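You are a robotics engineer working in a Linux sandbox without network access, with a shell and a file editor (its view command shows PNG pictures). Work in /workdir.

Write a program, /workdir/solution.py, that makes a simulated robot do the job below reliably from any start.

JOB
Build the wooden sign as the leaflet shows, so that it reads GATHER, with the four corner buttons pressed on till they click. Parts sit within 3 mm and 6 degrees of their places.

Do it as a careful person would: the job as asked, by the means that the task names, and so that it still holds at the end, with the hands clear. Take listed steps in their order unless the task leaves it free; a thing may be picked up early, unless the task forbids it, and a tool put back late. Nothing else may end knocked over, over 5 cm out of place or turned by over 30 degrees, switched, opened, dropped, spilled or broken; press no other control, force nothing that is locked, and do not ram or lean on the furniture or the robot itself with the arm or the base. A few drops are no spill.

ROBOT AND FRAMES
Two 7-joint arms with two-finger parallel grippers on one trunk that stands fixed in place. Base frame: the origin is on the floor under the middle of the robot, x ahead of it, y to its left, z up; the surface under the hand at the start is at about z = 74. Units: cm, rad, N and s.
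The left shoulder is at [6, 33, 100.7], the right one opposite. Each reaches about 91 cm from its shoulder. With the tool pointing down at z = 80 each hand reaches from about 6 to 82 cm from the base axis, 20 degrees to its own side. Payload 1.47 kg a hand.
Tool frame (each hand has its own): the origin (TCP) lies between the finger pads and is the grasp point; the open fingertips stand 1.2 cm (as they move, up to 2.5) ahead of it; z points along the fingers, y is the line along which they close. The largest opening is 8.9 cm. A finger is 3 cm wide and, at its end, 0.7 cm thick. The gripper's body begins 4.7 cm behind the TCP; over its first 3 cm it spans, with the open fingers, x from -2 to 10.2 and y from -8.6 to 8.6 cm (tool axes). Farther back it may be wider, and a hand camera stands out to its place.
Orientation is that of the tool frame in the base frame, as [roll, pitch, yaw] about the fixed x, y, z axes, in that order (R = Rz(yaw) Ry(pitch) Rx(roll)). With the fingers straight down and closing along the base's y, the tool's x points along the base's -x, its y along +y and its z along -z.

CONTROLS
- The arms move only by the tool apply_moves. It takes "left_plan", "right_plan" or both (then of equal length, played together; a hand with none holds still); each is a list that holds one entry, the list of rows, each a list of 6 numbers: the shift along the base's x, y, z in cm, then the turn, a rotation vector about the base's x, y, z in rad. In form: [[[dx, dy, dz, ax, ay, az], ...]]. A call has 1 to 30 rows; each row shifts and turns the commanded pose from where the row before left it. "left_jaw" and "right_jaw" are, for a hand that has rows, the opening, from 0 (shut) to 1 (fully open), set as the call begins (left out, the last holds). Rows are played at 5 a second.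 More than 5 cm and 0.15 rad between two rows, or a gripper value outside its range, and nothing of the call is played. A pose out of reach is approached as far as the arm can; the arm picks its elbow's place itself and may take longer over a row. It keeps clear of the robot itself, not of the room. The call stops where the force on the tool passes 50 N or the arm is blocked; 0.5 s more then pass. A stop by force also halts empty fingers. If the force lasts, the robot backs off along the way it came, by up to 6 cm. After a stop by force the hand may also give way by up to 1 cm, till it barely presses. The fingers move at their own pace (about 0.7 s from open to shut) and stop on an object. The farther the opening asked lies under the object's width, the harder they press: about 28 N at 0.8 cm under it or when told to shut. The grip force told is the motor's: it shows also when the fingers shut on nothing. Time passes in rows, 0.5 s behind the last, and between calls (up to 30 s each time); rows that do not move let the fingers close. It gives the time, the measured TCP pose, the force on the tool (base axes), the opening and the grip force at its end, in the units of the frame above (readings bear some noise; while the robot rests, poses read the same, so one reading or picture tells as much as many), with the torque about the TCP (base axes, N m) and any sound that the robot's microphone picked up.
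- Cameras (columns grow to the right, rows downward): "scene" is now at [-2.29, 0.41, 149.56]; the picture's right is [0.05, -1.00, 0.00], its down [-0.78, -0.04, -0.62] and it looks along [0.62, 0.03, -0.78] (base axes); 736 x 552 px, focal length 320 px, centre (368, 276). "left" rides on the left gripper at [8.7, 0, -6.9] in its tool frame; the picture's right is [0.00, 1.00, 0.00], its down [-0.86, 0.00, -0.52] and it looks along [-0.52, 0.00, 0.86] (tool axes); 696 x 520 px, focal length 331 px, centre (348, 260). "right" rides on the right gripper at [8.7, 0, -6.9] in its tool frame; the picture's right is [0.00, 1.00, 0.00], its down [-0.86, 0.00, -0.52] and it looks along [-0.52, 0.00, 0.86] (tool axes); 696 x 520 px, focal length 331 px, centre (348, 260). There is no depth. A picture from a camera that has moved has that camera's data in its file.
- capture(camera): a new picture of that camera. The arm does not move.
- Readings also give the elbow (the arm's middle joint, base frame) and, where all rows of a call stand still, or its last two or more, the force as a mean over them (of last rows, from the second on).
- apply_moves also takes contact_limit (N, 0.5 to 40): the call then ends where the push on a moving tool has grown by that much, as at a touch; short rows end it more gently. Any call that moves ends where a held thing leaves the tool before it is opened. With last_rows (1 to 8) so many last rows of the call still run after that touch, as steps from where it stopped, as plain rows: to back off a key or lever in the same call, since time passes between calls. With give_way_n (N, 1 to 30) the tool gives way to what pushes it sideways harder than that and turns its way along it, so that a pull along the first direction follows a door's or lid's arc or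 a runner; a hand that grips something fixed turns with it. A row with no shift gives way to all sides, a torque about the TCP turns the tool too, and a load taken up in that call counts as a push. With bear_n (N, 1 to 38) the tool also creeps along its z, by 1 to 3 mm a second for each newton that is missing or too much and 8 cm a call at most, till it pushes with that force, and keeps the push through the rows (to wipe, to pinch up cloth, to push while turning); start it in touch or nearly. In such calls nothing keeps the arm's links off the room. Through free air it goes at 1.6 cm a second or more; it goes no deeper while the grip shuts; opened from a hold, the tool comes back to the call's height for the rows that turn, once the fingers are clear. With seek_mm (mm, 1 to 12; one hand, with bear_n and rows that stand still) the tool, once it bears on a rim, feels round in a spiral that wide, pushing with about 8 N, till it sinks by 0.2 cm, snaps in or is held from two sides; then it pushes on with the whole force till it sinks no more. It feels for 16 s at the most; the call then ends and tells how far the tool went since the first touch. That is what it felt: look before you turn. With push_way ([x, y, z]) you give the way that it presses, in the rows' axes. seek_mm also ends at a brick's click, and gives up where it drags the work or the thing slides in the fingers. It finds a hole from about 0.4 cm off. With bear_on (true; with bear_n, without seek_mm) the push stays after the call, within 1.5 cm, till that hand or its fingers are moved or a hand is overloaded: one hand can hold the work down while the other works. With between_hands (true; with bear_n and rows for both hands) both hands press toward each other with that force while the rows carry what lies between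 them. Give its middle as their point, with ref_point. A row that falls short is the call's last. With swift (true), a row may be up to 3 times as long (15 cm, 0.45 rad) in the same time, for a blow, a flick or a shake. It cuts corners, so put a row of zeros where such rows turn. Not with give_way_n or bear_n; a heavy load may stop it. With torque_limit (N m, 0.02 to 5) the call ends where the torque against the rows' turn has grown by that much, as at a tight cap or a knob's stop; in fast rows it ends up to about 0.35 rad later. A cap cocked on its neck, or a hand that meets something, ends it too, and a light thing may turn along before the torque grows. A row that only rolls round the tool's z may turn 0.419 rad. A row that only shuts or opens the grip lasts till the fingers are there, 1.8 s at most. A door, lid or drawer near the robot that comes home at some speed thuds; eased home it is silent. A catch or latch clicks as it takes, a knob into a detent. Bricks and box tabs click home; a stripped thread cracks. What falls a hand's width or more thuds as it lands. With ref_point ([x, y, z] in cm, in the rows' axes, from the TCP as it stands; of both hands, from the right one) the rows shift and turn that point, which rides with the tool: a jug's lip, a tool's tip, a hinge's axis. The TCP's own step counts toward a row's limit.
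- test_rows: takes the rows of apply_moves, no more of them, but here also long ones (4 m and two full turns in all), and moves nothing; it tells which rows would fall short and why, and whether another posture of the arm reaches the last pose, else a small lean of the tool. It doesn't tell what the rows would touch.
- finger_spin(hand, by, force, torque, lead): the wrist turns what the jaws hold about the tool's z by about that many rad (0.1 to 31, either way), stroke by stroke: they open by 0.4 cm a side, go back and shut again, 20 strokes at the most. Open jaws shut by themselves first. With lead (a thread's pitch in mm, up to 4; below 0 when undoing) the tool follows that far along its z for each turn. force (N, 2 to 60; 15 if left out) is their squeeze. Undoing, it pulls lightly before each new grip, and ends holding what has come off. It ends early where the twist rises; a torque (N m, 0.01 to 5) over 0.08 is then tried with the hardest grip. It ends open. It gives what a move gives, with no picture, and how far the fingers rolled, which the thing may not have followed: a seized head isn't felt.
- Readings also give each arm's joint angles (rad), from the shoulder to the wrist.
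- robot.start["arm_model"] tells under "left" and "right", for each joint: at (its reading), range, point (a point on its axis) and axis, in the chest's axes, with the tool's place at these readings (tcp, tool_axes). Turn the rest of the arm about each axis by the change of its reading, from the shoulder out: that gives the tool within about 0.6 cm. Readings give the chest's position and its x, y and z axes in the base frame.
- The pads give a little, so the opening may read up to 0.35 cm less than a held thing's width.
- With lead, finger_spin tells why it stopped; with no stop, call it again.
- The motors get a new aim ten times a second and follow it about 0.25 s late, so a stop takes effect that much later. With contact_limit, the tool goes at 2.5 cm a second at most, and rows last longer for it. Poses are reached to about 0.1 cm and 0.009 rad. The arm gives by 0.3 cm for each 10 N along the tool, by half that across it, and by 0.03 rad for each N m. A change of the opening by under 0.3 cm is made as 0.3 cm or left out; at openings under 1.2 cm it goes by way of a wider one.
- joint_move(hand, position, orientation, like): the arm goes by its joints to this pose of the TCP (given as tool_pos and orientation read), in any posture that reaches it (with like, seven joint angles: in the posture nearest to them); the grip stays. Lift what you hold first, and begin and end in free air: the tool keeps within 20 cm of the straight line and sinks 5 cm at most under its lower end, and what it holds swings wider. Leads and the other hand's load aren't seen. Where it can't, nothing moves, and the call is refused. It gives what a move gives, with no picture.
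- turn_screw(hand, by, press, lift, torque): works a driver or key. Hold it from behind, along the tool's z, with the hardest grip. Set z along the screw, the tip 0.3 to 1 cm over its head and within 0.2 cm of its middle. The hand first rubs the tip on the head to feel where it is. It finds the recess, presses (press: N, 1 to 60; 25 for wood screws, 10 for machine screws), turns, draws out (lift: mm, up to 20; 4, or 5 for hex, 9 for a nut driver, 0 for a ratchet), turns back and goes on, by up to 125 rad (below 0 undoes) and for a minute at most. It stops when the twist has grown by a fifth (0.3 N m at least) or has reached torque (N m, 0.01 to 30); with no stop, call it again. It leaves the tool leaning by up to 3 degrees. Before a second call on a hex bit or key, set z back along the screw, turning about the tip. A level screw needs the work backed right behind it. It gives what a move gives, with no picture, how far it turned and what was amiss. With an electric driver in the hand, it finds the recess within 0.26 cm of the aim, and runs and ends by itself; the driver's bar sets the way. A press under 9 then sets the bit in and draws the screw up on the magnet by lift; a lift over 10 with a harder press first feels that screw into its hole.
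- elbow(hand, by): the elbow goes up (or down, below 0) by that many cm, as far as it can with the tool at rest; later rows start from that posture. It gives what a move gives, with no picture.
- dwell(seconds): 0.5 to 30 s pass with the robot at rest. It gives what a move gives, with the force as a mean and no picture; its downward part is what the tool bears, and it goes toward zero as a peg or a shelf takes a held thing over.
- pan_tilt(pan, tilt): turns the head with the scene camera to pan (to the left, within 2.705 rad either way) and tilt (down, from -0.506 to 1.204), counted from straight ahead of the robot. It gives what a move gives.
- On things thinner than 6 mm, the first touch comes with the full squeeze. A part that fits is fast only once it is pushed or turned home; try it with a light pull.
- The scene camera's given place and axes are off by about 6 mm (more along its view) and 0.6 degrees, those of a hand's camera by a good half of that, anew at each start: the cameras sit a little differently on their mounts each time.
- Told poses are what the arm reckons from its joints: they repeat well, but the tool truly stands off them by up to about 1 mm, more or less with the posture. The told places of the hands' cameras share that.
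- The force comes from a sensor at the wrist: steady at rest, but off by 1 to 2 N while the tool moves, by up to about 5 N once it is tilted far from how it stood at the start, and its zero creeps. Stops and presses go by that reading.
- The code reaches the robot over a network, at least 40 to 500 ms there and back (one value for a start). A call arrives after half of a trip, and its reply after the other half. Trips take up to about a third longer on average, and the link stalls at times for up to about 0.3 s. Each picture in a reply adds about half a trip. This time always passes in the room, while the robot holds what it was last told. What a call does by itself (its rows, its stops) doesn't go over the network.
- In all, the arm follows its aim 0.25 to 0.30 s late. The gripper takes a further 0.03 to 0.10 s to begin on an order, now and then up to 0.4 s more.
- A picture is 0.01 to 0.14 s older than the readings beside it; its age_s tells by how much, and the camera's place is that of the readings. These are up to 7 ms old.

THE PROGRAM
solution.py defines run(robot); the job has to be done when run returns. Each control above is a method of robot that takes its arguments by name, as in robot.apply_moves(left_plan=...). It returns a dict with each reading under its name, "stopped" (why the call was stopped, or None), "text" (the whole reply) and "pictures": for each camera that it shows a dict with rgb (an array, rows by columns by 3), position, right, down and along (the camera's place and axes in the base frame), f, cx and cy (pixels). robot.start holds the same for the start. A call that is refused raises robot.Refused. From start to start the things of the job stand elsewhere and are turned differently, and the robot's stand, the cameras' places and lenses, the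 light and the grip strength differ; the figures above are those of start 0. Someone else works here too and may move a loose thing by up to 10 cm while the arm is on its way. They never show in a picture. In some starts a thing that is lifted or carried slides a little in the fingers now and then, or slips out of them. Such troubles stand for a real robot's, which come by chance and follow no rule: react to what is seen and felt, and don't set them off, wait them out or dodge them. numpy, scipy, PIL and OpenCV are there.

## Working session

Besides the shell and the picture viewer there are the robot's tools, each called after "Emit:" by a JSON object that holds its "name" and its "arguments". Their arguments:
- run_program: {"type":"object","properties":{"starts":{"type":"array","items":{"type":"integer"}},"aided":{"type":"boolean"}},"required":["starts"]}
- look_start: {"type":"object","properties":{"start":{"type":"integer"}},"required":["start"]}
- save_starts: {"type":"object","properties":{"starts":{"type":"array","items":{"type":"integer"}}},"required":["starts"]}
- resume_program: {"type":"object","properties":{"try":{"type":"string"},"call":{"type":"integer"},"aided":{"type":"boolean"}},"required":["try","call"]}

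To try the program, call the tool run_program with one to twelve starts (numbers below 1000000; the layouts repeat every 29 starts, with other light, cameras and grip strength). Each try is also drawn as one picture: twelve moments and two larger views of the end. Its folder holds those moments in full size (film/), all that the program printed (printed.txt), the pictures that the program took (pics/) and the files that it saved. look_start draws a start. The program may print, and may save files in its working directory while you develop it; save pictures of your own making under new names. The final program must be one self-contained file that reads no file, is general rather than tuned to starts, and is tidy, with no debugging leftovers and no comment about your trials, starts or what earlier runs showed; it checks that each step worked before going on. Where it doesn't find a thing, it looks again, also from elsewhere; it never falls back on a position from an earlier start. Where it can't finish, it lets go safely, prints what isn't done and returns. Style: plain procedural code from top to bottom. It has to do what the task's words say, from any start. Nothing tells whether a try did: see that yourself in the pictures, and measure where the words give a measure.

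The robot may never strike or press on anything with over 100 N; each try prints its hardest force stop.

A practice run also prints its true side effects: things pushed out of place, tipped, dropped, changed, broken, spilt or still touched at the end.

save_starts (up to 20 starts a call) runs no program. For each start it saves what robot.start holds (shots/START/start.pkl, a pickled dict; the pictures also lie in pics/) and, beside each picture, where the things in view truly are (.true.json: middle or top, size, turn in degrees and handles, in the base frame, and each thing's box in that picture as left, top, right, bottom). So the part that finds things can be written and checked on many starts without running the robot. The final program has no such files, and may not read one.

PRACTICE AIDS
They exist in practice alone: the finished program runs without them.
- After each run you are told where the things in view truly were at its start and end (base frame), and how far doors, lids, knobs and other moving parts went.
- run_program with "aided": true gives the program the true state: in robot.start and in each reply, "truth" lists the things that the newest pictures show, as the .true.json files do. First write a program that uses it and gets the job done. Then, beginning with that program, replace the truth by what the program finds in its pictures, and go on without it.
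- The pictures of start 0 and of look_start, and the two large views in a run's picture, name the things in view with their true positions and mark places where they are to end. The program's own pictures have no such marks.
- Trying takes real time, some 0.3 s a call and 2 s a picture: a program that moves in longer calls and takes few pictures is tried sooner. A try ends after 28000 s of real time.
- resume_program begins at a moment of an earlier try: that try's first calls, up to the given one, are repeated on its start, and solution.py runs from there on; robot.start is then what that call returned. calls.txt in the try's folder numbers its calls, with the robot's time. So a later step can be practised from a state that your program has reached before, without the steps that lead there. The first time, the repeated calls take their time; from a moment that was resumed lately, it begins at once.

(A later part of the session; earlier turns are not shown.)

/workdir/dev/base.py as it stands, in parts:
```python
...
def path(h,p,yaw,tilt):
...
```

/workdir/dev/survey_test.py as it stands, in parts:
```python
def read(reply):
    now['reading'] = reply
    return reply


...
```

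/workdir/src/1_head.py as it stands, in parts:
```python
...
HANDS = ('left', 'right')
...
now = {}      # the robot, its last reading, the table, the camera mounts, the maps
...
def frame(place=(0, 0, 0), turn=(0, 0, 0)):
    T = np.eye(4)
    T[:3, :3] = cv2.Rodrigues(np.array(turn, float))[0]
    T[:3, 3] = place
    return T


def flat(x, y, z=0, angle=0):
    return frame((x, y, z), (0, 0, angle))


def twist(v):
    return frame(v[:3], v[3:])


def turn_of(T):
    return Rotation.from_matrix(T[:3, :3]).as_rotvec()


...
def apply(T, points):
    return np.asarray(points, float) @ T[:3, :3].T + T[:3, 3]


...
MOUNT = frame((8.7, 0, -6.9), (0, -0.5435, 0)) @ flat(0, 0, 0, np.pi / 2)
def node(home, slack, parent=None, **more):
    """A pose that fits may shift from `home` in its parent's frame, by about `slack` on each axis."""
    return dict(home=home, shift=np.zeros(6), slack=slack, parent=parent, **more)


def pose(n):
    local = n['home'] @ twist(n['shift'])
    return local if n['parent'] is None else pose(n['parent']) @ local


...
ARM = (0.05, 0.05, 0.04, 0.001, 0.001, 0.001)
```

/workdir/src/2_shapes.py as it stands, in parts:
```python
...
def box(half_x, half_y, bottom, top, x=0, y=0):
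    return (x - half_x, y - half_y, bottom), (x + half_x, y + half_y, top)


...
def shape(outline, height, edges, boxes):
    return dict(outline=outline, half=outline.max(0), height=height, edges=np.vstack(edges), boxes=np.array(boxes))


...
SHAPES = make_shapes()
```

Emit:
{"name": "run_program", "arguments": {"starts": [4,22], "aided": true}}

```text
start 4: the program ran to its end; ended at 63 s after 38 calls; force stops 0; side effects: none; picture: runs/010_start4/film.png
truly, at the start (base frame, cm): sign backer middle [65.0, 17.4, 76.2], turned -100.0 degrees; teal slat middle [59.2, 39.4, 74.5], turned 3.0 degrees; long frame rail middle [45.8, 16.7, 74.8], turned 81.0 degrees; short frame rail middle [66.5, -5.3, 74.8], turned -89.0 degrees; teal slat middle [60.4, 65.4, 74.5], turned 164.0 degrees; long frame rail middle [51.7, 16.0, 74.8], turned -90.0 degrees; short frame rail middle [71.1, -11.1, 74.8], turned -91.0 degrees; red letter middle [83.5, -30.0, 74.8], turned -18.0 degrees; orange letter middle [44.0, -21.9, 74.8], turned -97.0 degrees; yellow letter middle [53.0, -25.8, 74.8], turned -178.0 degrees; green letter middle [58.5, -13.0, 74.8], turned 55.0 degrees; blue letter middle [67.8, -15.9, 74.8], turned 89.0 degrees; purple letter middle [51.1, -4.6, 74.8], turned 9.0 degrees; white slat middle [66.3, 48.9, 74.8], turned 8.0 degrees; gold corner button middle [86.1, -20.6, 74.8], turned -72.0 degrees; gold corner button middle [73.5, -20.4, 74.8], turned 0.0 degrees
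truly, at the end (base frame, cm): sign backer middle [65.0, 17.4, 76.2], turned -100.0 degrees; teal slat middle [59.2, 39.4, 74.5], turned 3.0 degrees; long frame rail middle [45.8, 16.7, 74.8], turned 81.0 degrees; short frame rail middle [66.5, -5.3, 74.8], turned -89.0 degrees; long frame rail middle [51.7, 16.0, 74.8], turned -90.0 degrees; short frame rail middle [71.1, -11.1, 74.8], turned -91.0 degrees; red letter middle [83.5, -30.0, 74.8], turned -18.0 degrees; orange letter middle [44.0, -21.9, 74.8], turned -97.0 degrees; yellow letter middle [53.0, -25.8, 74.8], turned -178.0 degrees; green letter middle [58.5, -13.0, 74.8], turned 55.0 degrees; blue letter middle [67.8, -15.9, 74.8], turned 89.0 degrees; purple letter middle [51.1, -4.6, 74.8], turned 9.0 degrees; gold corner button middle [86.1, -20.6, 74.8], turned -72.0 degrees; gold corner button middle [73.5, -20.4, 74.8], turned 0.0 degrees; gold corner button middle [50.7, -17.5, 74.8], turned 40.0 degrees; gold corner button middle [55.4, -20.4, 74.8], turned -28.0 degrees
36. 102.] h -0.00 err [ 0.1 -0.  -0.2] [ 0.01  0.   -0.  ] [-0.408, -0.576, 0.258, 2.454, 0.206, 1.059, -0.258] None 12.2
jm [-0.047, -0.564, -0.04, 2.459, -0.003, 1.045, -0.084] 13.5
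left [51.1 45.  99.6] h -0.00 err [-0.  -0.   0.1] [-0.01  0.01  0.  ] [0.0, -0.353, -0.29, 2.498, 0.12, 0.475, -0.389] None 14.7
left [69.1 40.  97.6] h -0.00 err [ 0.1  0.  -0.1] [ 0. -0.  0.] [0.099, 0.237, -0.227, 1.944, 0.248, 0.435, -0.305] None 16.6
left [66.3 13.2 97.6] h -0.30 err [0.1 0.1 0.1] [ 0.  0. -0.] [0.405, 0.227, -0.091, 1.95, 0.019, 0.426, 0.003] None 19.5
left [46.9 15.6 94.3] h -0.30 err [-0.  -0.2  0. ] [-0.   -0.01 -0.  ] [0.445, -0.288, -0.03, 2.562, -0.117, 0.466, 0.208] None 22.3
left [52.7 11.6 91.1] h 1.30 err [ 0.1  0.1 -0. ] [-0.  0.  0.] [0.323, 0.202, 0.112, 1.958, -0.026, 0.983, 1.749] None 25.6
left [58.   9.4 85.4] h 0.90 err [ 0.  -0.  -0.1] [ 0. -0. -0.] [0.604, 0.464, 0.017, 1.834, -0.768, 0.965, 2.009] None 27.8
left [61.3 11.2 90.3] h -2.00 err [-0.2  0.  -0.1] [ 0.   -0.01  0.  ] [-0.264, 0.604, 0.777, 1.59, -0.351, 1.115, -1.422] None 33.8
left [56.5 24.2 85.1] h -1.80 err [ 0.  -0.   0.1] [-0.  0. -0.] [-0.911, 0.696, 0.969, 1.904, 0.143, 0.997, -1.902] None 35.6
left [ 42.  36. 102.] h -0.00 err [-0.1  0.  -0.1] [0. 0. 0.] [-1.309, -0.997, 0.843, 2.391, 0.815, 1.414, -0.785] None 39.2
right [ 51.1 -45.   99.6] h -0.00 err [ 0.  0. -0.] [0.01 0.01 0.  ] [-0.003, -0.351, -0.286, 2.501, 0.129, 0.471, -0.4] None 40.4
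right [ 69.1 -40.   97.6] h -0.00 err [ 0.1 -0.  -0.1] [-0.01 -0.   -0.  ] [0.093, 0.237, -0.22, 1.943, 0.234, 0.435, -0.293] None 42.3
right [ 66.3 -13.2  97.6] h 0.30 err [-0.1  0.1  0. ] [ 0.01 -0.   -0.  ] [0.396, 0.222, -0.079, 1.96, 0.016, 0.415, 0.016] None 44.5
right [ 46.9 -15.6  94.3] h 0.30 err [-0.1 -0.1  0.1] [-0. -0. -0.] [0.436, -0.291, -0.026, 2.562, -0.119, 0.476, 0.204] None 46.5
right [ 52.7 -11.6  91.1] h -1.30 err [ 0.1 -0.1 -0.1] [0. 0. 0.] [0.321, 0.202, 0.113, 1.962, -0.026, 0.979, 1.747] None 49.9
right [58.  -9.4 85.4] h -0.90 err [ 0.   0.1 -0.1] [ 0. -0. -0.] [0.602, 0.466, 0.023, 1.833, -0.768, 0.967, 2.011] None 51.9
right [ 61.3 -11.2  90.3] h 2.00 err [-0.  -0.1 -0.1] [0. 0. 0.] [-0.264, 0.616, 0.78, 1.573, -0.351, 1.133, -1.428] None 57.1
right [ 56.5 -24.2  85.1] h 1.80 err [-0.1 -0.   0.1] [ 0. -0. -0.] [-0.923, 0.691, 0.977, 1.916, 0.143, 0.986, -1.906] None 59.0
right [ 42. -36. 102.] h -0.00 err [ 0.   0.1 -0. ] [0. 0. 0.] [-1.312, -0.997, 0.845, 2.386, 0.819, 1.419, -0.785] None 62.5

start 22: the program ran to its end; ended at 79 s after 38 calls; force stops 0; side effects: none; picture: runs/010_start22/film.png
truly, at the start (base frame, cm): sign backer middle [64.8, 11.5, 76.2], turned -93.0 degrees; teal slat middle [58.4, 33.9, 74.5], turned -1.0 degrees; long frame rail middle [45.6, 8.8, 74.8], turned -88.0 degrees; short frame rail middle [78.3, -12.7, 74.8], turned 172.0 degrees; teal slat middle [62.0, 58.4, 74.5], turned 146.0 degrees; long frame rail middle [52.6, 10.3, 74.8], turned -86.0 degrees; short frame rail middle [59.1, -16.3, 74.8], turned -98.0 degrees; red letter middle [44.2, -22.3, 74.8], turned 2.0 degrees; orange letter middle [45.5, -15.5, 74.8], turned -87.0 degrees; yellow letter middle [52.2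, -29.5, 74.8], turned 107.0 degrees; green letter middle [87.8, -35.0, 74.8], turned 180.0 degrees; blue letter middle [63.8, -36.4, 74.8], turned -131.0 degrees; purple letter middle [71.4, -14.8, 74.8], turned 55.0 degrees; white slat middle [62.0, 41.4, 74.8], turned 0.0 degrees; gold corner button middle [82.2, 15.1, 74.8], turned -70.0 degrees; gold corner button middle [70.9, -23.3, 74.8], turned 130.0 degrees
truly, at the end (base frame, cm): sign backer middle [64.8, 11.5, 76.2], turned -93.0 degrees; teal slat middle [58.4, 33.9, 74.5], turned -1.0 degrees; long frame rail middle [45.6, 8.8, 74.8], turned -88.0 degrees; short frame rail middle [78.3, -12.7, 74.8], turned 172.0 degrees; long frame rail middle [52.6, 10.3, 74.8], turned -86.0 degrees; short frame rail middle [59.1, -16.3, 74.8], turned -98.0 degrees; red letter middle [44.2, -22.3, 74.8], turned 2.0 degrees; orange letter middle [45.5, -15.5, 74.8], turned -87.0 degrees; yellow letter middle [52.2, -29.5, 74.8], turned 107.0 degrees; green letter middle [87.8, -35.0, 74.8], turned 180.0 degrees; blue letter middle [63.8, -36.4, 74.8], turned -131.0 degrees; purple letter middle [71.4, -14.8, 74.8], turned 55.0 degrees; white slat middle [62.0, 41.4, 74.8], turned 0.0 degrees; gold corner button middle [82.2, 15.1, 74.8], turned -70.0 degrees; gold corner button middle [70.9, -23.3, 74.8], turned 130.0 degrees; gold corner button middle [62.1, -25.7, 74.8], turned -7.0 degrees
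-0.00 err [ 0.  -0.1  0. ] [0. 0. 0.] [-0.019, -0.56, -0.066, 2.454, -0.017, 1.049, -0.07] None 12.4
jm [-0.044, -0.56, -0.045, 2.454, -0.005, 1.049, -0.084] 13.7
left [51.1 45.  99.6] h -0.00 err [ 0.  -0.1  0. ] [-0.01  0.01  0.  ] [-0.03, -0.349, -0.26, 2.503, 0.147, 0.469, -0.408] None 15.2
left [69.1 40.  97.6] h -0.00 err [ 0.1  0.  -0.1] [ 0. -0.  0.] [0.065, 0.237, -0.19, 1.941, 0.23, 0.438, -0.293] None 17.8
left [66.3 13.2 97.6] h -0.30 err [-0.1  0.1  0. ] [ 0.   -0.01  0.  ] [0.377, 0.222, -0.059, 1.963, -0.007, 0.414, 0.031] None 20.7
left [46.9 15.6 94.3] h -0.30 err [-0. -0.  0.] [-0.   -0.01 -0.  ] [0.41, -0.288, 0.003, 2.564, -0.093, 0.463, 0.185] None 23.2
left [52.7 11.6 91.1] h 1.30 err [0.  0.  0.1] [-0.  0.  0.] [0.29, 0.201, 0.147, 1.96, -0.028, 0.983, 1.751] None 27.3
left [58.   9.4 85.4] h 0.90 err [-0.1  0.1 -0. ] [-0.    0.   -0.01] [0.613, 0.459, 0.003, 1.843, -0.759, 0.958, 1.998] None 30.8
left [61.3 11.2 90.3] h -2.00 err [ 0.1 -0.  -0. ] [-0.  0.  0.] [-0.265, 0.621, 0.785, 1.569, -0.358, 1.131, -1.421] None 36.8
left [56.5 24.2 85.1] h -1.80 err [0.  0.  0.1] [ 0. -0. -0.] [-0.925, 0.7, 0.984, 1.911, 0.129, 0.99, -1.899] None 39.7
left [ 42.  36. 102.] h -0.00 err [-0.  -0.1 -0.1] [ 0. -0.  0.] [-1.312, -1.007, 0.845, 2.391, 0.824, 1.417, -0.785] None 44.7
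right [ 51.1 -45.   99.6] h -0.00 err [0. 0. 0.] [ 0.    0.01 -0.  ] [-0.007, -0.351, -0.283, 2.501, 0.115, 0.468, -0.382] None 46.2
right [ 69.1 -40.   97.6] h -0.00 err [-0.2 -0.1  0.1] [-0.   -0.01 -0.  ] [0.094, 0.227, -0.222, 1.955, 0.244, 0.429, -0.302] None 49.5
right [ 66.3 -13.2  97.6] h 0.30 err [ 0.1 -0.  -0.1] [-0.  0. -0.] [0.4, 0.232, -0.084, 1.946, 0.016, 0.428, 0.01] None 53.2
right [ 46.9 -15.6  94.3] h 0.30 err [0.1 0.2 0. ] [ 0.   -0.01  0.01] [0.438, -0.286, -0.024, 2.56, -0.112, 0.464, 0.197] None 56.4
right [ 52.7 -11.6  91.1] h -1.30 err [-0.1 -0.1 -0.1] [ 0.  0. -0.] [0.318, 0.199, 0.117, 1.965, -0.026, 0.979, 1.752] None 61.3
right [58.  -9.4 85.4] h -0.90 err [ 0.1 -0.1  0. ] [-0.    0.    0.01] [0.593, 0.463, 0.024, 1.836, -0.771, 0.965, 2.002] None 64.8
right [ 61.3 -11.2  90.3] h 2.00 err [0.  0.  0.1] [-0.  0. -0.] [-0.251, 0.614, 0.771, 1.564, -0.349, 1.138, -1.424] None 71.4
right [ 56.5 -24.2  85.1] h 1.80 err [-0.   0.  -0.1] [ 0.   -0.01 -0.01] [-0.918, 0.688, 0.97, 1.92, 0.152, 0.977, -1.913] None 74.1
right [ 42. -36. 102.] h -0.00 err [-0.1 -0.   0.1] [ 0.01 -0.01  0.  ] [-1.307, -0.997, 0.833, 2.395, 0.822, 1.417, -0.794] None 78.3
```

```bash
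cd /workdir; sed -i '/^    print(hand, goal/d; /print(.jm./d' dev/survey_test.py; cat src/1_head.py src/2_shapes.py dev/survey_test.py > solution.py
```

```text
(no output)
```

Emit:
{"name": "run_program", "arguments": {"starts": [30,32,38,43,44,46,47,55], "aided": true}}

```text
start 30: the program ran to its end; ended at 65 s after 38 calls; force stops 0; side effects: none; picture: runs/011_start30/film.png
truly, at the start (base frame, cm): sign backer middle [68.5, 1.2, 76.2], turned 115.0 degrees; teal slat middle [59.8, 23.6, 74.5], turned 0.0 degrees; long frame rail middle [45.4, 1.6, 74.8], turned -96.0 degrees; short frame rail middle [61.8, -21.0, 74.8], turned -83.0 degrees; teal slat middle [58.3, 44.4, 74.5], turned 8.0 degrees; long frame rail middle [51.8, 0.4, 74.8], turned -88.0 degrees; short frame rail middle [77.9, -26.3, 74.8], turned -129.0 degrees; red letter middle [54.2, -29.3, 74.8], turned -84.0 degrees; orange letter middle [49.3, -21.2, 74.8], turned -92.0 degrees; yellow letter middle [61.2, -39.3, 74.8], turned -84.0 degrees; green letter middle [46.3, -38.5, 74.8], turned -7.0 degrees; blue letter middle [47.4, -29.1, 74.8], turned -29.0 degrees; purple letter middle [64.9, -48.3, 74.8], turned 40.0 degrees; white slat middle [64.6, 33.1, 74.8], turned 4.0 degrees; gold corner button middle [60.5, -25.6, 74.8], turned -10.0 degrees; gold corner button middle [83.9, -41.4, 74.8], turned -115.0 degrees
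truly, at the end (base frame, cm): sign backer middle [68.5, 1.2, 76.2], turned 115.0 degrees; teal slat middle [59.8, 23.6, 74.5], turned 0.0 degrees; long frame rail middle [45.4, 1.6, 74.8], turned -96.0 degrees; short frame rail middle [61.8, -21.0, 74.8], turned -83.0 degrees; teal slat middle [58.3, 44.4, 74.5], turned 8.0 degrees; long frame rail middle [51.8, 0.4, 74.8], turned -88.0 degrees; short frame rail middle [77.9, -26.3, 74.8], turned -129.0 degrees; red letter middle [54.2, -29.3, 74.8], turned -84.0 degrees; orange letter middle [49.3, -21.2, 74.8], turned -92.0 degrees; yellow letter middle [61.2, -39.3, 74.8], turned -84.0 degrees; green letter middle [46.3, -38.5, 74.8], turned -7.0 degrees; blue letter middle [47.4, -29.1, 74.8], turned -29.0 degrees; white slat middle [64.6, 33.1, 74.8], turned 4.0 degrees; gold corner button middle [60.5, -25.6, 74.8], turned -10.0 degrees; gold corner button middle [83.9, -41.4, 74.8], turned -115.0 degrees; gold corner button middle [51.8, -38.6, 74.8], turned -140.0 degrees

start 32: the program ran to its end; ended at 63 s after 38 calls; force stops 0; side effects: none; picture: runs/011_start32/film.png
truly, at the start (base frame, cm): sign backer middle [67.2, 10.5, 76.2], turned 70.0 degrees; teal slat middle [57.0, 34.9, 74.5], turned -2.0 degrees; long frame rail middle [45.2, 13.2, 74.8], turned -87.0 degrees; short frame rail middle [73.6, -11.3, 74.8], turned -81.0 degrees; teal slat middle [66.0, 59.5, 74.5], turned -10.0 degrees; long frame rail middle [51.3, 10.9, 74.8], turned -89.0 degrees; short frame rail middle [59.9, -17.9, 74.8], turned 90.0 degrees; red letter middle [78.8, -25.2, 74.8], turned 23.0 degrees; orange letter middle [43.6, -8.0, 74.8], turned 71.0 degrees; yellow letter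 middle [75.7, -33.8, 74.8], turned 99.0 degrees; green letter middle [52.6, -32.7, 74.8], turned -66.0 degrees; blue letter middle [54.2, -11.5, 74.8], turned -81.0 degrees; purple letter middle [63.4, -26.7, 74.8], turned 19.0 degrees; white slat middle [65.0, 43.8, 74.8], turned -6.0 degrees; gold corner button middle [47.6, -15.2, 74.8], turned -144.0 degrees; gold corner button middle [55.9, -23.2, 74.8], turned 17.0 degrees
truly, at the end (base frame, cm): sign backer middle [67.2, 10.5, 76.2], turned 70.0 degrees; teal slat middle [57.0, 34.9, 74.5], turned -2.0 degrees; long frame rail middle [45.2, 13.2, 74.8], turned -87.0 degrees; short frame rail middle [73.6, -11.3, 74.8], turned -81.0 degrees; long frame rail middle [51.3, 10.9, 74.8], turned -89.0 degrees; short frame rail middle [59.9, -17.9, 74.8], turned 90.0 degrees; red letter middle [78.8, -25.2, 74.8], turned 23.0 degrees; orange letter middle [43.6, -8.0, 74.8], turned 71.0 degrees; yellow letter middle [75.7, -33.8, 74.8], turned 99.0 degrees; green letter middle [52.6, -32.7, 74.8], turned -66.0 degrees; blue letter middle [54.2, -11.5, 74.8], turned -81.0 degrees; purple letter middle [63.4, -26.7, 74.8], turned 19.0 degrees; white slat middle [65.0, 43.8, 74.8], turned -6.0 degrees; gold corner button middle [47.6, -15.2, 74.8], turned -144.0 degrees; gold corner button middle [55.9, -23.2, 74.8], turned 17.0 degrees; gold corner button middle [65.5, -37.1, 74.8], turned -11.0 degrees

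start 38: the program ran to its end; ended at 59 s after 38 calls; force stops 0; side effects: none; picture: runs/011_start38/film.png
truly, at the start (base frame, cm): sign backer middle [76.8, 11.3, 76.2], turned -91.0 degrees; teal slat middle [69.5, 33.6, 74.5], turned 5.0 degrees; long frame rail middle [49.8, 2.8, 74.8], turned -88.0 degrees; short frame rail middle [71.6, -9.3, 74.8], turned -91.0 degrees; teal slat middle [60.7, 59.3, 74.5], turned -36.0 degrees; long frame rail middle [57.0, 10.6, 74.8], turned -98.0 degrees; short frame rail middle [83.0, -20.3, 74.8], turned -162.0 degrees; red letter middle [59.2, -19.5, 74.8], turned -34.0 degrees; orange letter middle [57.3, -11.3, 74.8], turned 169.0 degrees; yellow letter middle [67.4, -15.7, 74.8], turned -93.0 degrees; green letter middle [68.9, -27.3, 74.8], turned -82.0 degrees; blue letter middle [77.4, -34.9, 74.8], turned 59.0 degrees; purple letter middle [54.2, -34.8, 74.8], turned -72.0 degrees; white slat middle [64.7, 43.7, 74.8], turned -180.0 degrees; gold corner button middle [58.1, -25.8, 74.8], turned -18.0 degrees; gold corner button middle [45.4, -4.8, 74.8], turned -92.0 degrees
truly, at the end (base frame, cm): sign backer middle [76.8, 11.3, 76.2], turned -91.0 degrees; teal slat middle [69.5, 33.6, 74.5], turned 5.0 degrees; long frame rail middle [49.8, 2.8, 74.8], turned -88.0 degrees; short frame rail middle [71.6, -9.3, 74.8], turned -91.0 degrees; long frame rail middle [57.0, 10.6, 74.8], turned -98.0 degrees; short frame rail middle [83.0, -20.3, 74.8], turned -162.0 degrees; red letter middle [59.2, -19.5, 74.8], turned -34.0 degrees; orange letter middle [57.3, -11.3, 74.8], turned 169.0 degrees; yellow letter middle [67.4, -15.7, 74.8], turned -93.0 degrees; green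 letter middle [68.9, -27.3, 74.8], turned -82.0 degrees; blue letter middle [77.4, -34.9, 74.8], turned 59.0 degrees; purple letter middle [54.2, -34.8, 74.8], turned -72.0 degrees; white slat middle [64.7, 43.7, 74.8], turned -180.0 degrees; gold corner button middle [58.1, -25.8, 74.8], turned -18.0 degrees; gold corner button middle [45.4, -4.8, 74.8], turned -92.0 degrees; gold corner button middle [60.3, -31.2, 74.8], turned 149.0 degrees

start 43: the program ran to its end; ended at 84 s after 38 calls; force stops 0; side effects: none; picture: runs/011_start43/film.png
truly, at the start (base frame, cm): sign backer middle [74.1, 11.5, 76.2], turned -90.0 degrees; teal slat middle [59.9, 10.8, 74.5], turned -94.0 degrees; long frame rail middle [45.5, 17.6, 74.8], turned -89.0 degrees; short frame rail middle [60.1, -39.9, 74.8], turned 46.0 degrees; teal slat middle [66.7, 56.6, 74.5], turned -180.0 degrees; long frame rail middle [50.9, 18.9, 74.8], turned -85.0 degrees; short frame rail middle [68.3, -19.0, 74.8], turned -88.0 degrees; red letter middle [46.4, -3.7, 74.8], turned -165.0 degrees; orange letter middle [55.5, -20.3, 74.8], turned -69.0 degrees; yellow letter middle [63.0, -27.3, 74.8], turned 100.0 degrees; green letter middle [55.2, -28.0, 74.8], turned -77.0 degrees; blue letter middle [47.3, -38.9, 74.8], turned 111.0 degrees; purple letter middle [45.5, -25.2, 74.8], turned 174.0 degrees; white slat middle [62.4, 43.4, 74.8], turned -2.0 degrees; gold corner button middle [71.0, -14.6, 74.8], turned -38.0 degrees; gold corner button middle [67.2, -10.1, 74.8], turned 0.0 degrees
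truly, at the end (base frame, cm): sign backer middle [74.1, 11.5, 76.2], turned -90.0 degrees; teal slat middle [59.9, 10.8, 74.5], turned -94.0 degrees; long frame rail middle [45.5, 17.6, 74.8], turned -89.0 degrees; short frame rail middle [60.1, -39.9, 74.8], turned 46.0 degrees; long frame rail middle [50.9, 18.9, 74.8], turned -85.0 degrees; short frame rail middle [68.3, -19.0, 74.8], turned -88.0 degrees; red letter middle [46.4, -3.7, 74.8], turned -165.0 degrees; orange letter middle [55.5, -20.3, 74.8], turned -69.0 degrees; yellow letter middle [63.0, -27.3, 74.8], turned 100.0 degrees; green letter middle [55.2, -28.0, 74.8], turned -77.0 degrees; blue letter middle [47.3, -38.9, 74.8], turned 111.0 degrees; purple letter middle [45.5, -25.2, 74.8], turned 174.0 degrees; white slat middle [62.4, 43.4, 74.8], turned -2.0 degrees; gold corner button middle [71.0, -14.6, 74.8], turned -38.0 degrees; gold corner button middle [67.2, -10.1, 74.8], turned 0.0 degrees; gold corner button middle [74.9, -37.5, 74.8], turned 77.0 degrees

start 44: the program ran to its end; ended at 69 s after 38 calls; force stops 0; side effects: none; picture: runs/011_start44/film.png
truly, at the start (base frame, cm): sign backer middle [67.3, -0.2, 76.2], turned -92.0 degrees; teal slat middle [70.5, 23.1, 74.5], turned 1.0 degrees; long frame rail middle [49.9, 4.8, 74.8], turned -85.0 degrees; short frame rail middle [55.7, -47.8, 74.8], turned 78.0 degrees; teal slat middle [63.7, 48.1, 74.5], turned 163.0 degrees; long frame rail middle [56.7, -0.8, 74.8], turned -90.0 degrees; short frame rail middle [78.1, -30.0, 74.8], turned 82.0 degrees; red letter middle [59.9, -30.8, 74.8], turned -80.0 degrees; orange letter middle [57.2, -20.9, 74.8], turned 84.0 degrees; yellow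 letter middle [73.7, -40.6, 74.8], turned 153.0 degrees; green letter middle [51.8, -37.9, 74.8], turned -101.0 degrees; blue letter middle [65.6, -21.5, 74.8], turned -72.0 degrees; purple letter middle [50.3, -28.7, 74.8], turned -84.0 degrees; white slat middle [68.5, 33.4, 74.8], turned -9.0 degrees; gold corner button middle [79.6, -35.8, 74.8], turned -62.0 degrees; gold corner button middle [80.7, -17.0, 74.8], turned 179.0 degrees
truly, at the end (base frame, cm): sign backer middle [67.3, -0.2, 76.2], turned -92.0 degrees; teal slat middle [70.5, 23.1, 74.5], turned 1.0 degrees; long frame rail middle [49.9, 4.8, 74.8], turned -85.0 degrees; short frame rail middle [55.7, -47.8, 74.8], turned 78.0 degrees; teal slat middle [63.7, 48.1, 74.5], turned 163.0 degrees; long frame rail middle [56.7, -0.8, 74.8], turned -90.0 degrees; short frame rail middle [78.1, -30.0, 74.8], turned 82.0 degrees; red letter middle [59.9, -30.8, 74.8], turned -80.0 degrees; orange letter middle [57.2, -20.9, 74.8], turned 84.0 degrees; yellow letter middle [73.7, -40.6, 74.8], turned 153.0 degrees; green letter middle [51.8, -37.9, 74.8], turned -101.0 degrees; blue letter middle [65.6, -21.5, 74.8], turned -72.0 degrees; purple letter middle [50.3, -28.7, 74.8], turned -84.0 degrees; white slat middle [68.5, 33.4, 74.8], turned -9.0 degrees; gold corner button middle [79.6, -35.8, 74.8], turned -62.0 degrees; gold corner button middle [58.5, -37.4, 74.8], turned -88.0 degrees

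start 46: the program ran to its end; ended at 80 s after 38 calls; force stops 0; side effects: none; picture: runs/011_start46/film.png
truly, at the start (base frame, cm): sign backer middle [63.3, 17.2, 76.2], turned -84.0 degrees; teal slat middle [66.3, 42.4, 74.5], turned 9.0 degrees; long frame rail middle [46.7, 19.2, 74.8], turned -93.0 degrees; short frame rail middle [59.3, -11.5, 74.8], turned 3.0 degrees; teal slat middle [66.3, 63.5, 74.5], turned 177.0 degrees; long frame rail middle [51.7, 16.0, 74.8], turned -90.0 degrees; short frame rail middle [63.6, -23.4, 74.8], turned 91.0 degrees; red letter middle [77.6, -9.3, 74.8], turned 33.0 degrees; orange letter middle [61.1, -30.7, 74.8], turned 162.0 degrees; yellow letter middle [48.2, -23.4, 74.8], turned -138.0 degrees; green letter middle [43.4, -13.1, 74.8], turned 29.0 degrees; blue letter middle [77.5, 9.6, 74.8], turned -111.0 degrees; purple letter middle [52.4, -9.1, 74.8], turned -54.0 degrees; white slat middle [57.4, 54.0, 74.8], turned -5.0 degrees; gold corner button middle [43.5, -1.8, 74.8], turned 36.0 degrees; gold corner button middle [46.7, -35.0, 74.8], turned 106.0 degrees
truly, at the end (base frame, cm): sign backer middle [63.3, 17.2, 76.2], turned -84.0 degrees; teal slat middle [66.3, 42.4, 74.5], turned 9.0 degrees; long frame rail middle [46.7, 19.2, 74.8], turned -93.0 degrees; short frame rail middle [59.3, -11.5, 74.8], turned 3.0 degrees; long frame rail middle [51.7, 16.0, 74.8], turned -90.0 degrees; short frame rail middle [63.6, -23.4, 74.8], turned 91.0 degrees; red letter middle [77.6, -9.3, 74.8], turned 33.0 degrees; orange letter middle [61.1, -30.7, 74.8], turned 162.0 degrees; yellow letter middle [48.2, -23.4, 74.8], turned -138.0 degrees; green letter middle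 [43.4, -13.1, 74.8], turned 29.0 degrees; blue letter middle [77.5, 9.6, 74.8], turned -111.0 degrees; purple letter middle [52.4, -9.1, 74.8], turned -54.0 degrees; gold corner button middle [43.5, -1.8, 74.8], turned 36.0 degrees; gold corner button middle [46.7, -35.0, 74.8], turned 106.0 degrees; gold corner button middle [84.5, -16.4, 74.8], turned -81.0 degrees; gold corner button middle [71.7, -18.0, 74.8], turned 133.0 degrees

start 47: the program ran to its end; ended at 73 s after 38 calls; force stops 0; side effects: none; picture: runs/011_start47/film.png
truly, at the start (base frame, cm): sign backer middle [66.2, -4.0, 76.2], turned -90.0 degrees; teal slat middle [59.9, 21.9, 74.5], turned -8.0 degrees; long frame rail middle [44.9, -4.1, 74.8], turned -87.0 degrees; short frame rail middle [78.9, -21.6, 74.8], turned 173.0 degrees; teal slat middle [79.2, 42.1, 74.5], turned 176.0 degrees; long frame rail middle [49.8, -2.8, 74.8], turned -91.0 degrees; short frame rail middle [78.9, -45.5, 74.8], turned -8.0 degrees; red letter middle [68.2, -28.5, 74.8], turned 12.0 degrees; orange letter middle [45.7, -24.2, 74.8], turned 82.0 degrees; yellow letter middle [55.9, -29.9, 74.8], turned 162.0 degrees; green letter middle [44.0, -47.4, 74.8], turned 150.0 degrees; blue letter middle [61.4, -55.7, 74.8], turned 136.0 degrees; purple letter middle [58.3, -44.4, 74.8], turned -150.0 degrees; white slat middle [61.5, 33.1, 74.8], turned 3.0 degrees; gold corner button middle [53.8, -7.6, 74.8], turned -178.0 degrees; gold corner button middle [62.5, -24.5, 74.8], turned -19.0 degrees
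truly, at the end (base frame, cm): sign backer middle [66.2, -4.0, 76.2], turned -90.0 degrees; teal slat middle [59.9, 21.9, 74.5], turned -8.0 degrees; long frame rail middle [44.9, -4.1, 74.8], turned -87.0 degrees; short frame rail middle [78.9, -21.6, 74.8], turned 173.0 degrees; teal slat middle [79.2, 42.1, 74.5], turned 176.0 degrees; long frame rail middle [49.8, -2.8, 74.8], turned -91.0 degrees; short frame rail middle [78.9, -45.5, 74.8], turned -8.0 degrees; red letter middle [68.2, -28.5, 74.8], turned 12.0 degrees; orange letter middle [45.7, -24.2, 74.8], turned 82.0 degrees; yellow letter middle [55.9, -29.9, 74.8], turned 162.0 degrees; green letter middle [44.0, -47.4, 74.8], turned 150.0 degrees; blue letter middle [61.4, -55.7, 74.8], turned 136.0 degrees; purple letter middle [58.3, -44.4, 74.8], turned -150.0 degrees; white slat middle [61.5, 33.1, 74.8], turned 3.0 degrees; gold corner button middle [53.8, -7.6, 74.8], turned -178.0 degrees; gold corner button middle [62.5, -24.5, 74.8], turned -19.0 degrees

start 55: the program ran to its end; ended at 70 s after 38 calls; force stops 0; side effects: none; picture: runs/011_start55/film.png
truly, at the start (base frame, cm): sign backer middle [69.8, -3.3, 76.2], turned -94.0 degrees; teal slat middle [58.3, 19.1, 74.5], turned 1.0 degrees; long frame rail middle [43.8, -6.3, 74.8], turned -97.0 degrees; short frame rail middle [71.0, -38.9, 74.8], turned 117.0 degrees; teal slat middle [69.8, 37.4, 74.5], turned 6.0 degrees; long frame rail middle [50.3, -5.3, 74.8], turned -92.0 degrees; short frame rail middle [73.6, -27.0, 74.8], turned -107.0 degrees; red letter middle [69.0, -51.5, 74.8], turned -168.0 degrees; orange letter middle [55.2, -26.4, 74.8], turned 128.0 degrees; yellow letter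 middle [53.1, -45.2, 74.8], turned 28.0 degrees; green letter middle [50.5, -34.6, 74.8], turned -11.0 degrees; blue letter middle [54.7, -56.6, 74.8], turned -176.0 degrees; purple letter middle [46.0, -28.1, 74.8], turned 93.0 degrees; white slat middle [57.0, 28.6, 74.8], turned 3.0 degrees; gold corner button middle [46.1, -55.3, 74.8], turned 144.0 degrees; gold corner button middle [58.5, -32.9, 74.8], turned 101.0 degrees
truly, at the end (base frame, cm): sign backer middle [69.8, -3.3, 76.2], turned -94.0 degrees; teal slat middle [58.3, 19.1, 74.5], turned 1.0 degrees; long frame rail middle [43.8, -6.3, 74.8], turned -97.0 degrees; short frame rail middle [71.0, -38.9, 74.8], turned 117.0 degrees; teal slat middle [69.8, 37.4, 74.5], turned 6.0 degrees; long frame rail middle [50.3, -5.3, 74.8], turned -92.0 degrees; short frame rail middle [73.6, -27.0, 74.8], turned -107.0 degrees; orange letter middle [55.2, -26.4, 74.8], turned 128.0 degrees; yellow letter middle [53.1, -45.2, 74.8], turned 28.0 degrees; green letter middle [50.5, -34.6, 74.8], turned -11.0 degrees; blue letter middle [54.7, -56.6, 74.8], turned -176.0 degrees; purple letter middle [46.0, -28.1, 74.8], turned 93.0 degrees; white slat middle [57.0, 28.6, 74.8], turned 3.0 degrees; gold corner button middle [46.1, -55.3, 74.8], turned 144.0 degrees; gold corner button middle [58.5, -32.9, 74.8], turned 101.0 degrees; gold corner button middle [58.3, -9.2, 74.8], turned -20.0 degrees
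```

```bash
cd /workdir; ls runs; df -h . | tail -1
```

```text
002_start1
004_start0
005_start2
006_start2
007_start2
008_start2
009_start2
010_start22
010_start4
011_start30
011_start32
011_start38
011_start43
011_start44
011_start46
011_start47
011_start55
/dev/vda        252G  2.0G   80G   3% /
```

```bash
cd /workdir; cat > src/3_see.py <<'E'
# ---------------------------------------------------------------- pictures and edge fits

def make_view(hand, picture, opening):
    """A picture, as a node for the tool's pose with the images that the searches need."""
    told = np.eye(4)
    told[:3] = np.c_[picture['right'], picture['down'], picture['along'], picture['position']]
    told = frame(told[:3, 3], turn_of(told))
    image = cv2.GaussianBlur(picture['rgb'].astype(np.float32), (0, 0), 0.7)
    gx, gy = cv2.Scharr(image, -1, 1, 0) / 32, cv2.Scharr(image, -1, 0, 1) / 32
    level = cv2.GaussianBlur(image.mean(2), (0, 0), 2) + 30
    slopes = np.dstack([(gx * gx).sum(2), (gx * gy).sum(2), (gy * gy).sum(2), level])
    xx, xy, yy, _ = cv2.split(cv2.GaussianBlur(slopes, (0, 0), 1.2))
    grain = np.dstack([xx - yy, 2 * xy]) / (xx + yy + (0.04 * level) ** 2)[..., None]
    red, green, blue = cv2.split(np.log(image + 4))
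    tint = np.dstack([red - green, blue - green, np.maximum(np.maximum(red, green), blue)])
    return node(told @ inv(MOUNT), ARM, hand=hand, focal=picture['f'], opening=opening,
                centre=np.array([picture['cx'], picture['cy']], float), slopes=slopes, grain=grain, tint=tint)


def camera(view):
    return pose(view) @ pose(now['mounts'][view['hand']])


def project(view, points):
    seen = apply(inv(camera(view)), points)
    return seen[..., :2] / np.maximum(seen[..., 2:], 1e-3) * view['focal'] + view['centre']


def sample(image, pixels):
    """The image's values at these places, zero outside it."""
    places = pixels.reshape(-1, 2).clip(-9, 9999).astype(np.float32) - 0.5
    padded = np.pad(places, ((0, 1024 - len(places) % 1024), (0, 0))).reshape(-1, 1024, 2)
    values = cv2.remap(image, padded, None, cv2.INTER_LINEAR)
    return values.reshape(padded.size // 2, -1)[:len(places)].reshape(pixels.shape[:-1] + image.shape[2:])


def hand_boxes(opening):
    """Fingers, knuckles and body of a gripper in its tool frame."""
    tip, half = fingertip(opening), opening / 2
    boxes = [box(3.8, 6.5, -14, -4.7)]
    for s in (-1, 1):
        boxes += [box(1.55, 0.4, tip - 1.2, tip, 0, s * (half + 0.4)),
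                  box(1.6, 0.7, tip - 4.5, tip - 1, 0, s * (half + 0.7)),
                  box(1.9, 1.4, -4.7, tip - 3.6, 0, s * (half + 1.4)),
                  box(1.2, 2.8, -4.7, tip - 5.2, 0, s * (half + 2.8))]
    return np.array(boxes)


def fingertip(opening):
    """How far the fingertips stand ahead of the TCP."""
    return np.sqrt(5.5 ** 2 - (opening / 2 - 0.87) ** 2) - 3


def hidden(eye, points, solids):
    """Which points lie behind one of the solids, each a pose with its boxes."""
    behind = np.zeros(len(points), bool)
    for T, boxes in solids:
        local = apply(inv(T), points)
        ray = apply(inv(T), eye) - local + 1e-9
        for low, high in boxes:
            one, two = (low + 0.03 - local) / ray, (high - 0.03 - local) / ray
            enter, leave = np.minimum(one, two).max(1), np.maximum(one, two).min(1)
            behind |= (leave > np.maximum(enter, 0.004)) & (enter < 1)
    return behind


def solids_but(part, view):
    """What may hide this part: the parts that stand near it or high, and the grippers."""
    solids = [(pose(view), hand_boxes(view['opening']))]
    for other in parts:
        if other is part or other['state'] == 'lost':
            continue
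        if other['state'] == 'held' and other['parent'] is not view:
            solids.append((pose(other['parent']), hand_boxes(other['parent']['opening'])))
        if other['state'] != 'loose' or part['state'] != 'loose' or other['kind'] == 'backer':
            solids.append((pose(other), SHAPES[other['kind']]['boxes'][:5]))
    if part['state'] == 'held' and part['parent'] is not view:
        solids.append((pose(part['parent']), hand_boxes(part['parent']['opening'])))
    return solids


def showing(view, part, T):
    """The edge samples that this view would show of the part at pose T, with their pixels and normals."""
    form, eye = SHAPES[part['kind']], camera(view)[:3, 3]
    edges = form['edges']
    ray = apply(inv(T), eye) - edges[:, :3]
    ray /= norm(ray, axis=1)[:, None]
    one, two = (edges[:, 6:9] * ray).sum(1) > 0, (edges[:, 9:12] * ray).sum(1) > 0
    edges = edges[((one ^ two) | one & two & (edges[:, 12] > 0)) & (abs((edges[:, 3:6] * ray).sum(1)) < 0.97)]
    pixels = project(view, apply(T, edges[:, :3]))
    edges = edges[(abs(pixels - view['centre']) < view['centre'] - 6).all(1)]
    if len(edges):
        edges = edges[~hidden(eye, apply(T, edges[:, :3]), solids_but(part, view) + [(T, form['boxes'])])]
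    points = apply(T, edges[:, :3])
    pixels = project(view, points)
    along = project(view, points + 0.01 * edges[:, 3:6] @ T[:3, :3].T) - pixels
    return points, pixels, np.c_[-along[:, 1], along[:, 0]] / norm(along, axis=1)[:, None]


def measure(view, part, reach):
    """For each edge sample: its point, how many pixels off the picture's edge lies, how clear
    that edge is, and how the sample's pixel goes along the normal as its point moves."""
    points, pixels, normals = showing(view, part, pose(part))
    steps = np.arange(-reach - 1, reach + 1.01, 0.5)
    xx, xy, yy, level = np.moveaxis(sample(view['slopes'], pixels[:, None] + steps[:, None] * normals[:, None]), 2, 0)
    a, b = normals[:, :1], normals[:, 1:]
    across = np.maximum(xx * a * a + 2 * xy * a * b + yy * b * b, 0)
    slope = np.sqrt(across)
    clear = np.clip((slope / (level + 1e-6) - 0.015) / 0.05, 0, 1) * (across > 0.7 * (xx + yy))
    peak = np.zeros(slope.shape)
    peak[:, 2:-2] = (slope[:, 2:-2] >= slope[:, 1:-3]) & (slope[:, 2:-2] > slope[:, 3:-1])
    merit = peak * clear * slope / (slope + 0.05 * level + 1e-6) * np.exp(-0.5 * (steps / reach) ** 2)
    each, best = np.arange(len(points)), merit.argmax(1).clip(2, len(steps) - 3)
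    before, top, after = slope[each, best - 2], slope[each, best], slope[each, best + 2]
    off = steps[best] + np.clip((after - before) / np.maximum(4 * top - 2 * before - 2 * after, 1e-6), -0.5, 0.5)
    C = camera(view)
    seen = apply(inv(C), points)
    rate = np.c_[normals, -(normals * seen[:, :2]).sum(1) / seen[:, 2]] * view['focal'] / seen[:, 2:]
    return points, off, (peak * clear)[each, best], rate @ C[:3, :3].T


def leverage(T, points, rates):
    """How the samples' pixels go as they are twisted in frame T."""
    local = rates @ T[:3, :3]
    return np.c_[local, np.cross(apply(inv(T), points), local)]


def fit(views, things, free, reaches=(4, 2.5, 1.5, 1.5)):
    """Shifts the free nodes till the things' edges lie on those in the views."""
    column = {id(n): 6 * i for i, n in enumerate(free)}
    stiffness = np.concatenate([n['slack'] for n in free]) ** -2.0
    for reach in reaches:
        batches = []
        for view in views:
            for part in things:
                points, off, weight, rates = measure(view, part, reach)
                links, link = [(view, -1, pose(view)), (now['mounts'][view['hand']], -1, camera(view))], part
                while link is not None:
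                    links.append((link, 1, pose(link)))
                    link = link['parent']
                levers = {}
                for link, sign, T in links:
                    if id(link) in column:
                        levers[column[id(link)]] = levers.get(column[id(link)], 0) + sign * leverage(T, points, rates)
                if levers and len(points):
                    index = np.concatenate([np.arange(c, c + 6) for c in levers])
                    batches.append((index, np.hstack(list(levers.values())), off, weight))
        shifts = np.concatenate([n['shift'] for n in free])
        step = np.zeros(len(shifts))
        for _ in range(5):
            normal, pull = np.diag(stiffness), -stiffness * shifts
            for index, J, off, weight in batches:
                weighted = J.T * (weight / (1 + ((off - J @ step[index]) / (0.35 * reach)) ** 2))
                normal[np.ix_(index, index)] += weighted @ J
                pull[index] += weighted @ off
            step = np.linalg.solve(normal, pull)
        for n, change in zip(free, step.reshape(-1, 6)):
            n['shift'] = n['shift'] + change


def agreement(views, part):
    """The share of the part's edges that the views bear out, for the worse of its x and y."""
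    found, total = np.zeros(2), np.full(2, 2.0)
    for view in views:
        points, off, weight, rates = measure(view, part, 2)
        share = (rates @ pose(part)[:3, :2] / norm(rates, axis=1)[:, None]) ** 2
        found += ((weight > 0.1) & (abs(off) < 1)) @ share
        total += share.sum(0)
    return (found / total).min()


def best_pose(views, part, bases, shifts):
    """Of the poses `base @ twist(shift)`, the one whose edges run most like the views' grain."""
    moves = np.array([twist(shift) for shift in shifts])
    scores = np.zeros((len(bases), len(moves)))
    for score, T in zip(scores, bases):
        count = 20
        for view in views:
            points, _, normals = showing(view, part, T)
            thin = 1 + len(points) // 400
            local, (a, b) = apply(inv(T), points[::thin]), normals[::thin].T
            moved = apply(T, local @ moves[:, :3, :3].transpose(0, 2, 1) + moves[:, None, :3, 3])
            score += (sample(view['grain'], project(view, moved)) * np.c_[a * a - b * b, 2 * a * b]).sum((1, 2))
            count += len(local)
        score /= count
    base, move = np.unravel_index(scores.argmax(), scores.shape)
    return bases[base] @ moves[move]


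def lattice(*axes):
    return np.stack(np.meshgrid(*axes, indexing='ij'), -1).reshape(-1, len(axes))


E
cat > dev/off.py <<'E'
import sys,pickle,glob,json,time,os
sys.path.insert(0,'dev')
from layouts import things
for f in sorted(glob.glob('src/[1-7]_*.py')): exec(compile(open(f).read(),f,'exec'))
np.set_printoptions(precision=3,suppress=True,linewidth=170)
def load(run):
    L=pickle.load(open(f'runs/{run}/log.pkl','rb'))
    now['mounts']={h:node(MOUNT,(.5,.5,.5,.01,.01,.01)) for h in HANDS}
    now['table']=node(flat(60,0,74),(1e-4,1e-4,1,.001,.001,1e-6))
    V=[]
    for l in L:
        v=make_view(l['h'],l['pic'],l['r'][l['h']+'_grip_width']);v['rgb']=l['pic']['rgb'];V.append(v)
    return L,V
def draw(v,ps,s=1.5):
    im=cv2.resize(v['rgb'][...,::-1],None,fx=s,fy=s,interpolation=cv2.INTER_CUBIC)
    for p in ps:
        P,off,w,_=measure(v,p,2)
        for u,o,k in zip(project(v,P),off,w): cv2.circle(im,(int((u[0]*s-.5)*16),int((u[1]*s-.5)*16)),12,(255,0,255) if k>.1 and abs(o)<1 else (255,255,0),-1,cv2.LINE_AA,4)
    return im
RUNS=sorted(os.path.basename(r) for r in glob.glob('runs/01[01]_*'))
E
cat > dev/t1.py <<'E'
exec(open('dev/off.py').read())
ims=[]
for run in RUNS[:8]:
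    L,V=load(run)
    g=lattice(np.arange(112,28,-.25),np.arange(88,-80,-.25),[74.5]).reshape(336,672,3)
    A=[]
    for v in V[:4]+V[8:12]:
        u=project(v,g);a=sample(v['rgb'],u).astype(float)
        ok=(abs(u-v['centre'])<v['centre']-2).all(2)&~hidden(camera(v)[:3,3],g.reshape(-1,3),[(pose(v),hand_boxes(v['opening']))]).reshape(g.shape[:2])
        a[~ok]=np.nan;A.append(a)
    ims.append(np.nan_to_num(np.nanmean(A,0))[...,::-1].astype(np.uint8))
    print(run,[np.median(v['tint'][100:300,100:600].reshape(-1,3),0).round(2).tolist() for v in V[8:12]])
cv2.imwrite('dev/a.png',np.vstack([np.hstack(ims[i:i+2]) for i in(0,2,4,6)]))
E
python dev/t1.py 2>&1 | grep -v -i warn
```

```text
  ims.append(np.nan_to_num(np.nanmean(A,0))[...,::-1].astype(np.uint8))
010_start22 [[0.009999999776482582, -0.23999999463558197, 5.150000095367432], [-0.0, -0.2800000011920929, 5.039999961853027], [-0.009999999776482582, -0.30000001192092896, 5.21999979019165], [-0.0, -0.27000001072883606, 5.289999961853027]]
010_start4 [[0.14000000059604645, -0.23000000417232513, 5.039999961853027], [0.019999999552965164, -0.25999999046325684, 4.989999771118164], [0.0, -0.30000001192092896, 5.190000057220459], [0.009999999776482582, -0.2800000011920929, 5.170000076293945]]
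011_start30 [[-0.009999999776482582, -0.25, 5.210000038146973], [-0.029999999329447746, -0.27000001072883606, 5.130000114440918], [-0.009999999776482582, -0.2800000011920929, 5.170000076293945], [-0.019999999552965164, -0.23999999463558197, 5.150000095367432]]
011_start32 [[0.03999999910593033, -0.23999999463558197, 5.190000057220459], [0.029999999329447746, -0.25999999046325684, 5.170000076293945], [0.029999999329447746, -0.27000001072883606, 5.300000190734863], [0.029999999329447746, -0.23999999463558197, 5.199999809265137]]
011_start38 [[0.009999999776482582, -0.2199999988079071, 5.019999980926514], [-0.0, -0.23999999463558197, 5.010000228881836], [-0.009999999776482582, -0.25, 5.130000114440918], [0.0, -0.2199999988079071, 5.170000076293945]]
011_start43 [[0.15000000596046448, -0.25999999046325684, 5.03000020980835], [0.009999999776482582, -0.30000001192092896, 4.909999847412109], [0.019999999552965164, -0.33000001311302185, 5.130000114440918], [0.019999999552965164, -0.28999999165534973, 5.159999847412109]]
011_start44 [[0.009999999776482582, -0.2800000011920929, 5.210000038146973], [-0.0, -0.3100000023841858, 5.170000076293945], [0.0, -0.30000001192092896, 5.369999885559082], [0.009999999776482582, -0.27000001072883606, 5.360000133514404]]
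011_start46 [[0.1899999976158142, -0.25, 5.139999866485596], [0.05000000074505806, -0.25999999046325684, 5.340000152587891], [0.029999999329447746, -0.28999999165534973, 5.360000133514404], [0.03999999910593033, -0.25999999046325684, 5.349999904632568]]
```

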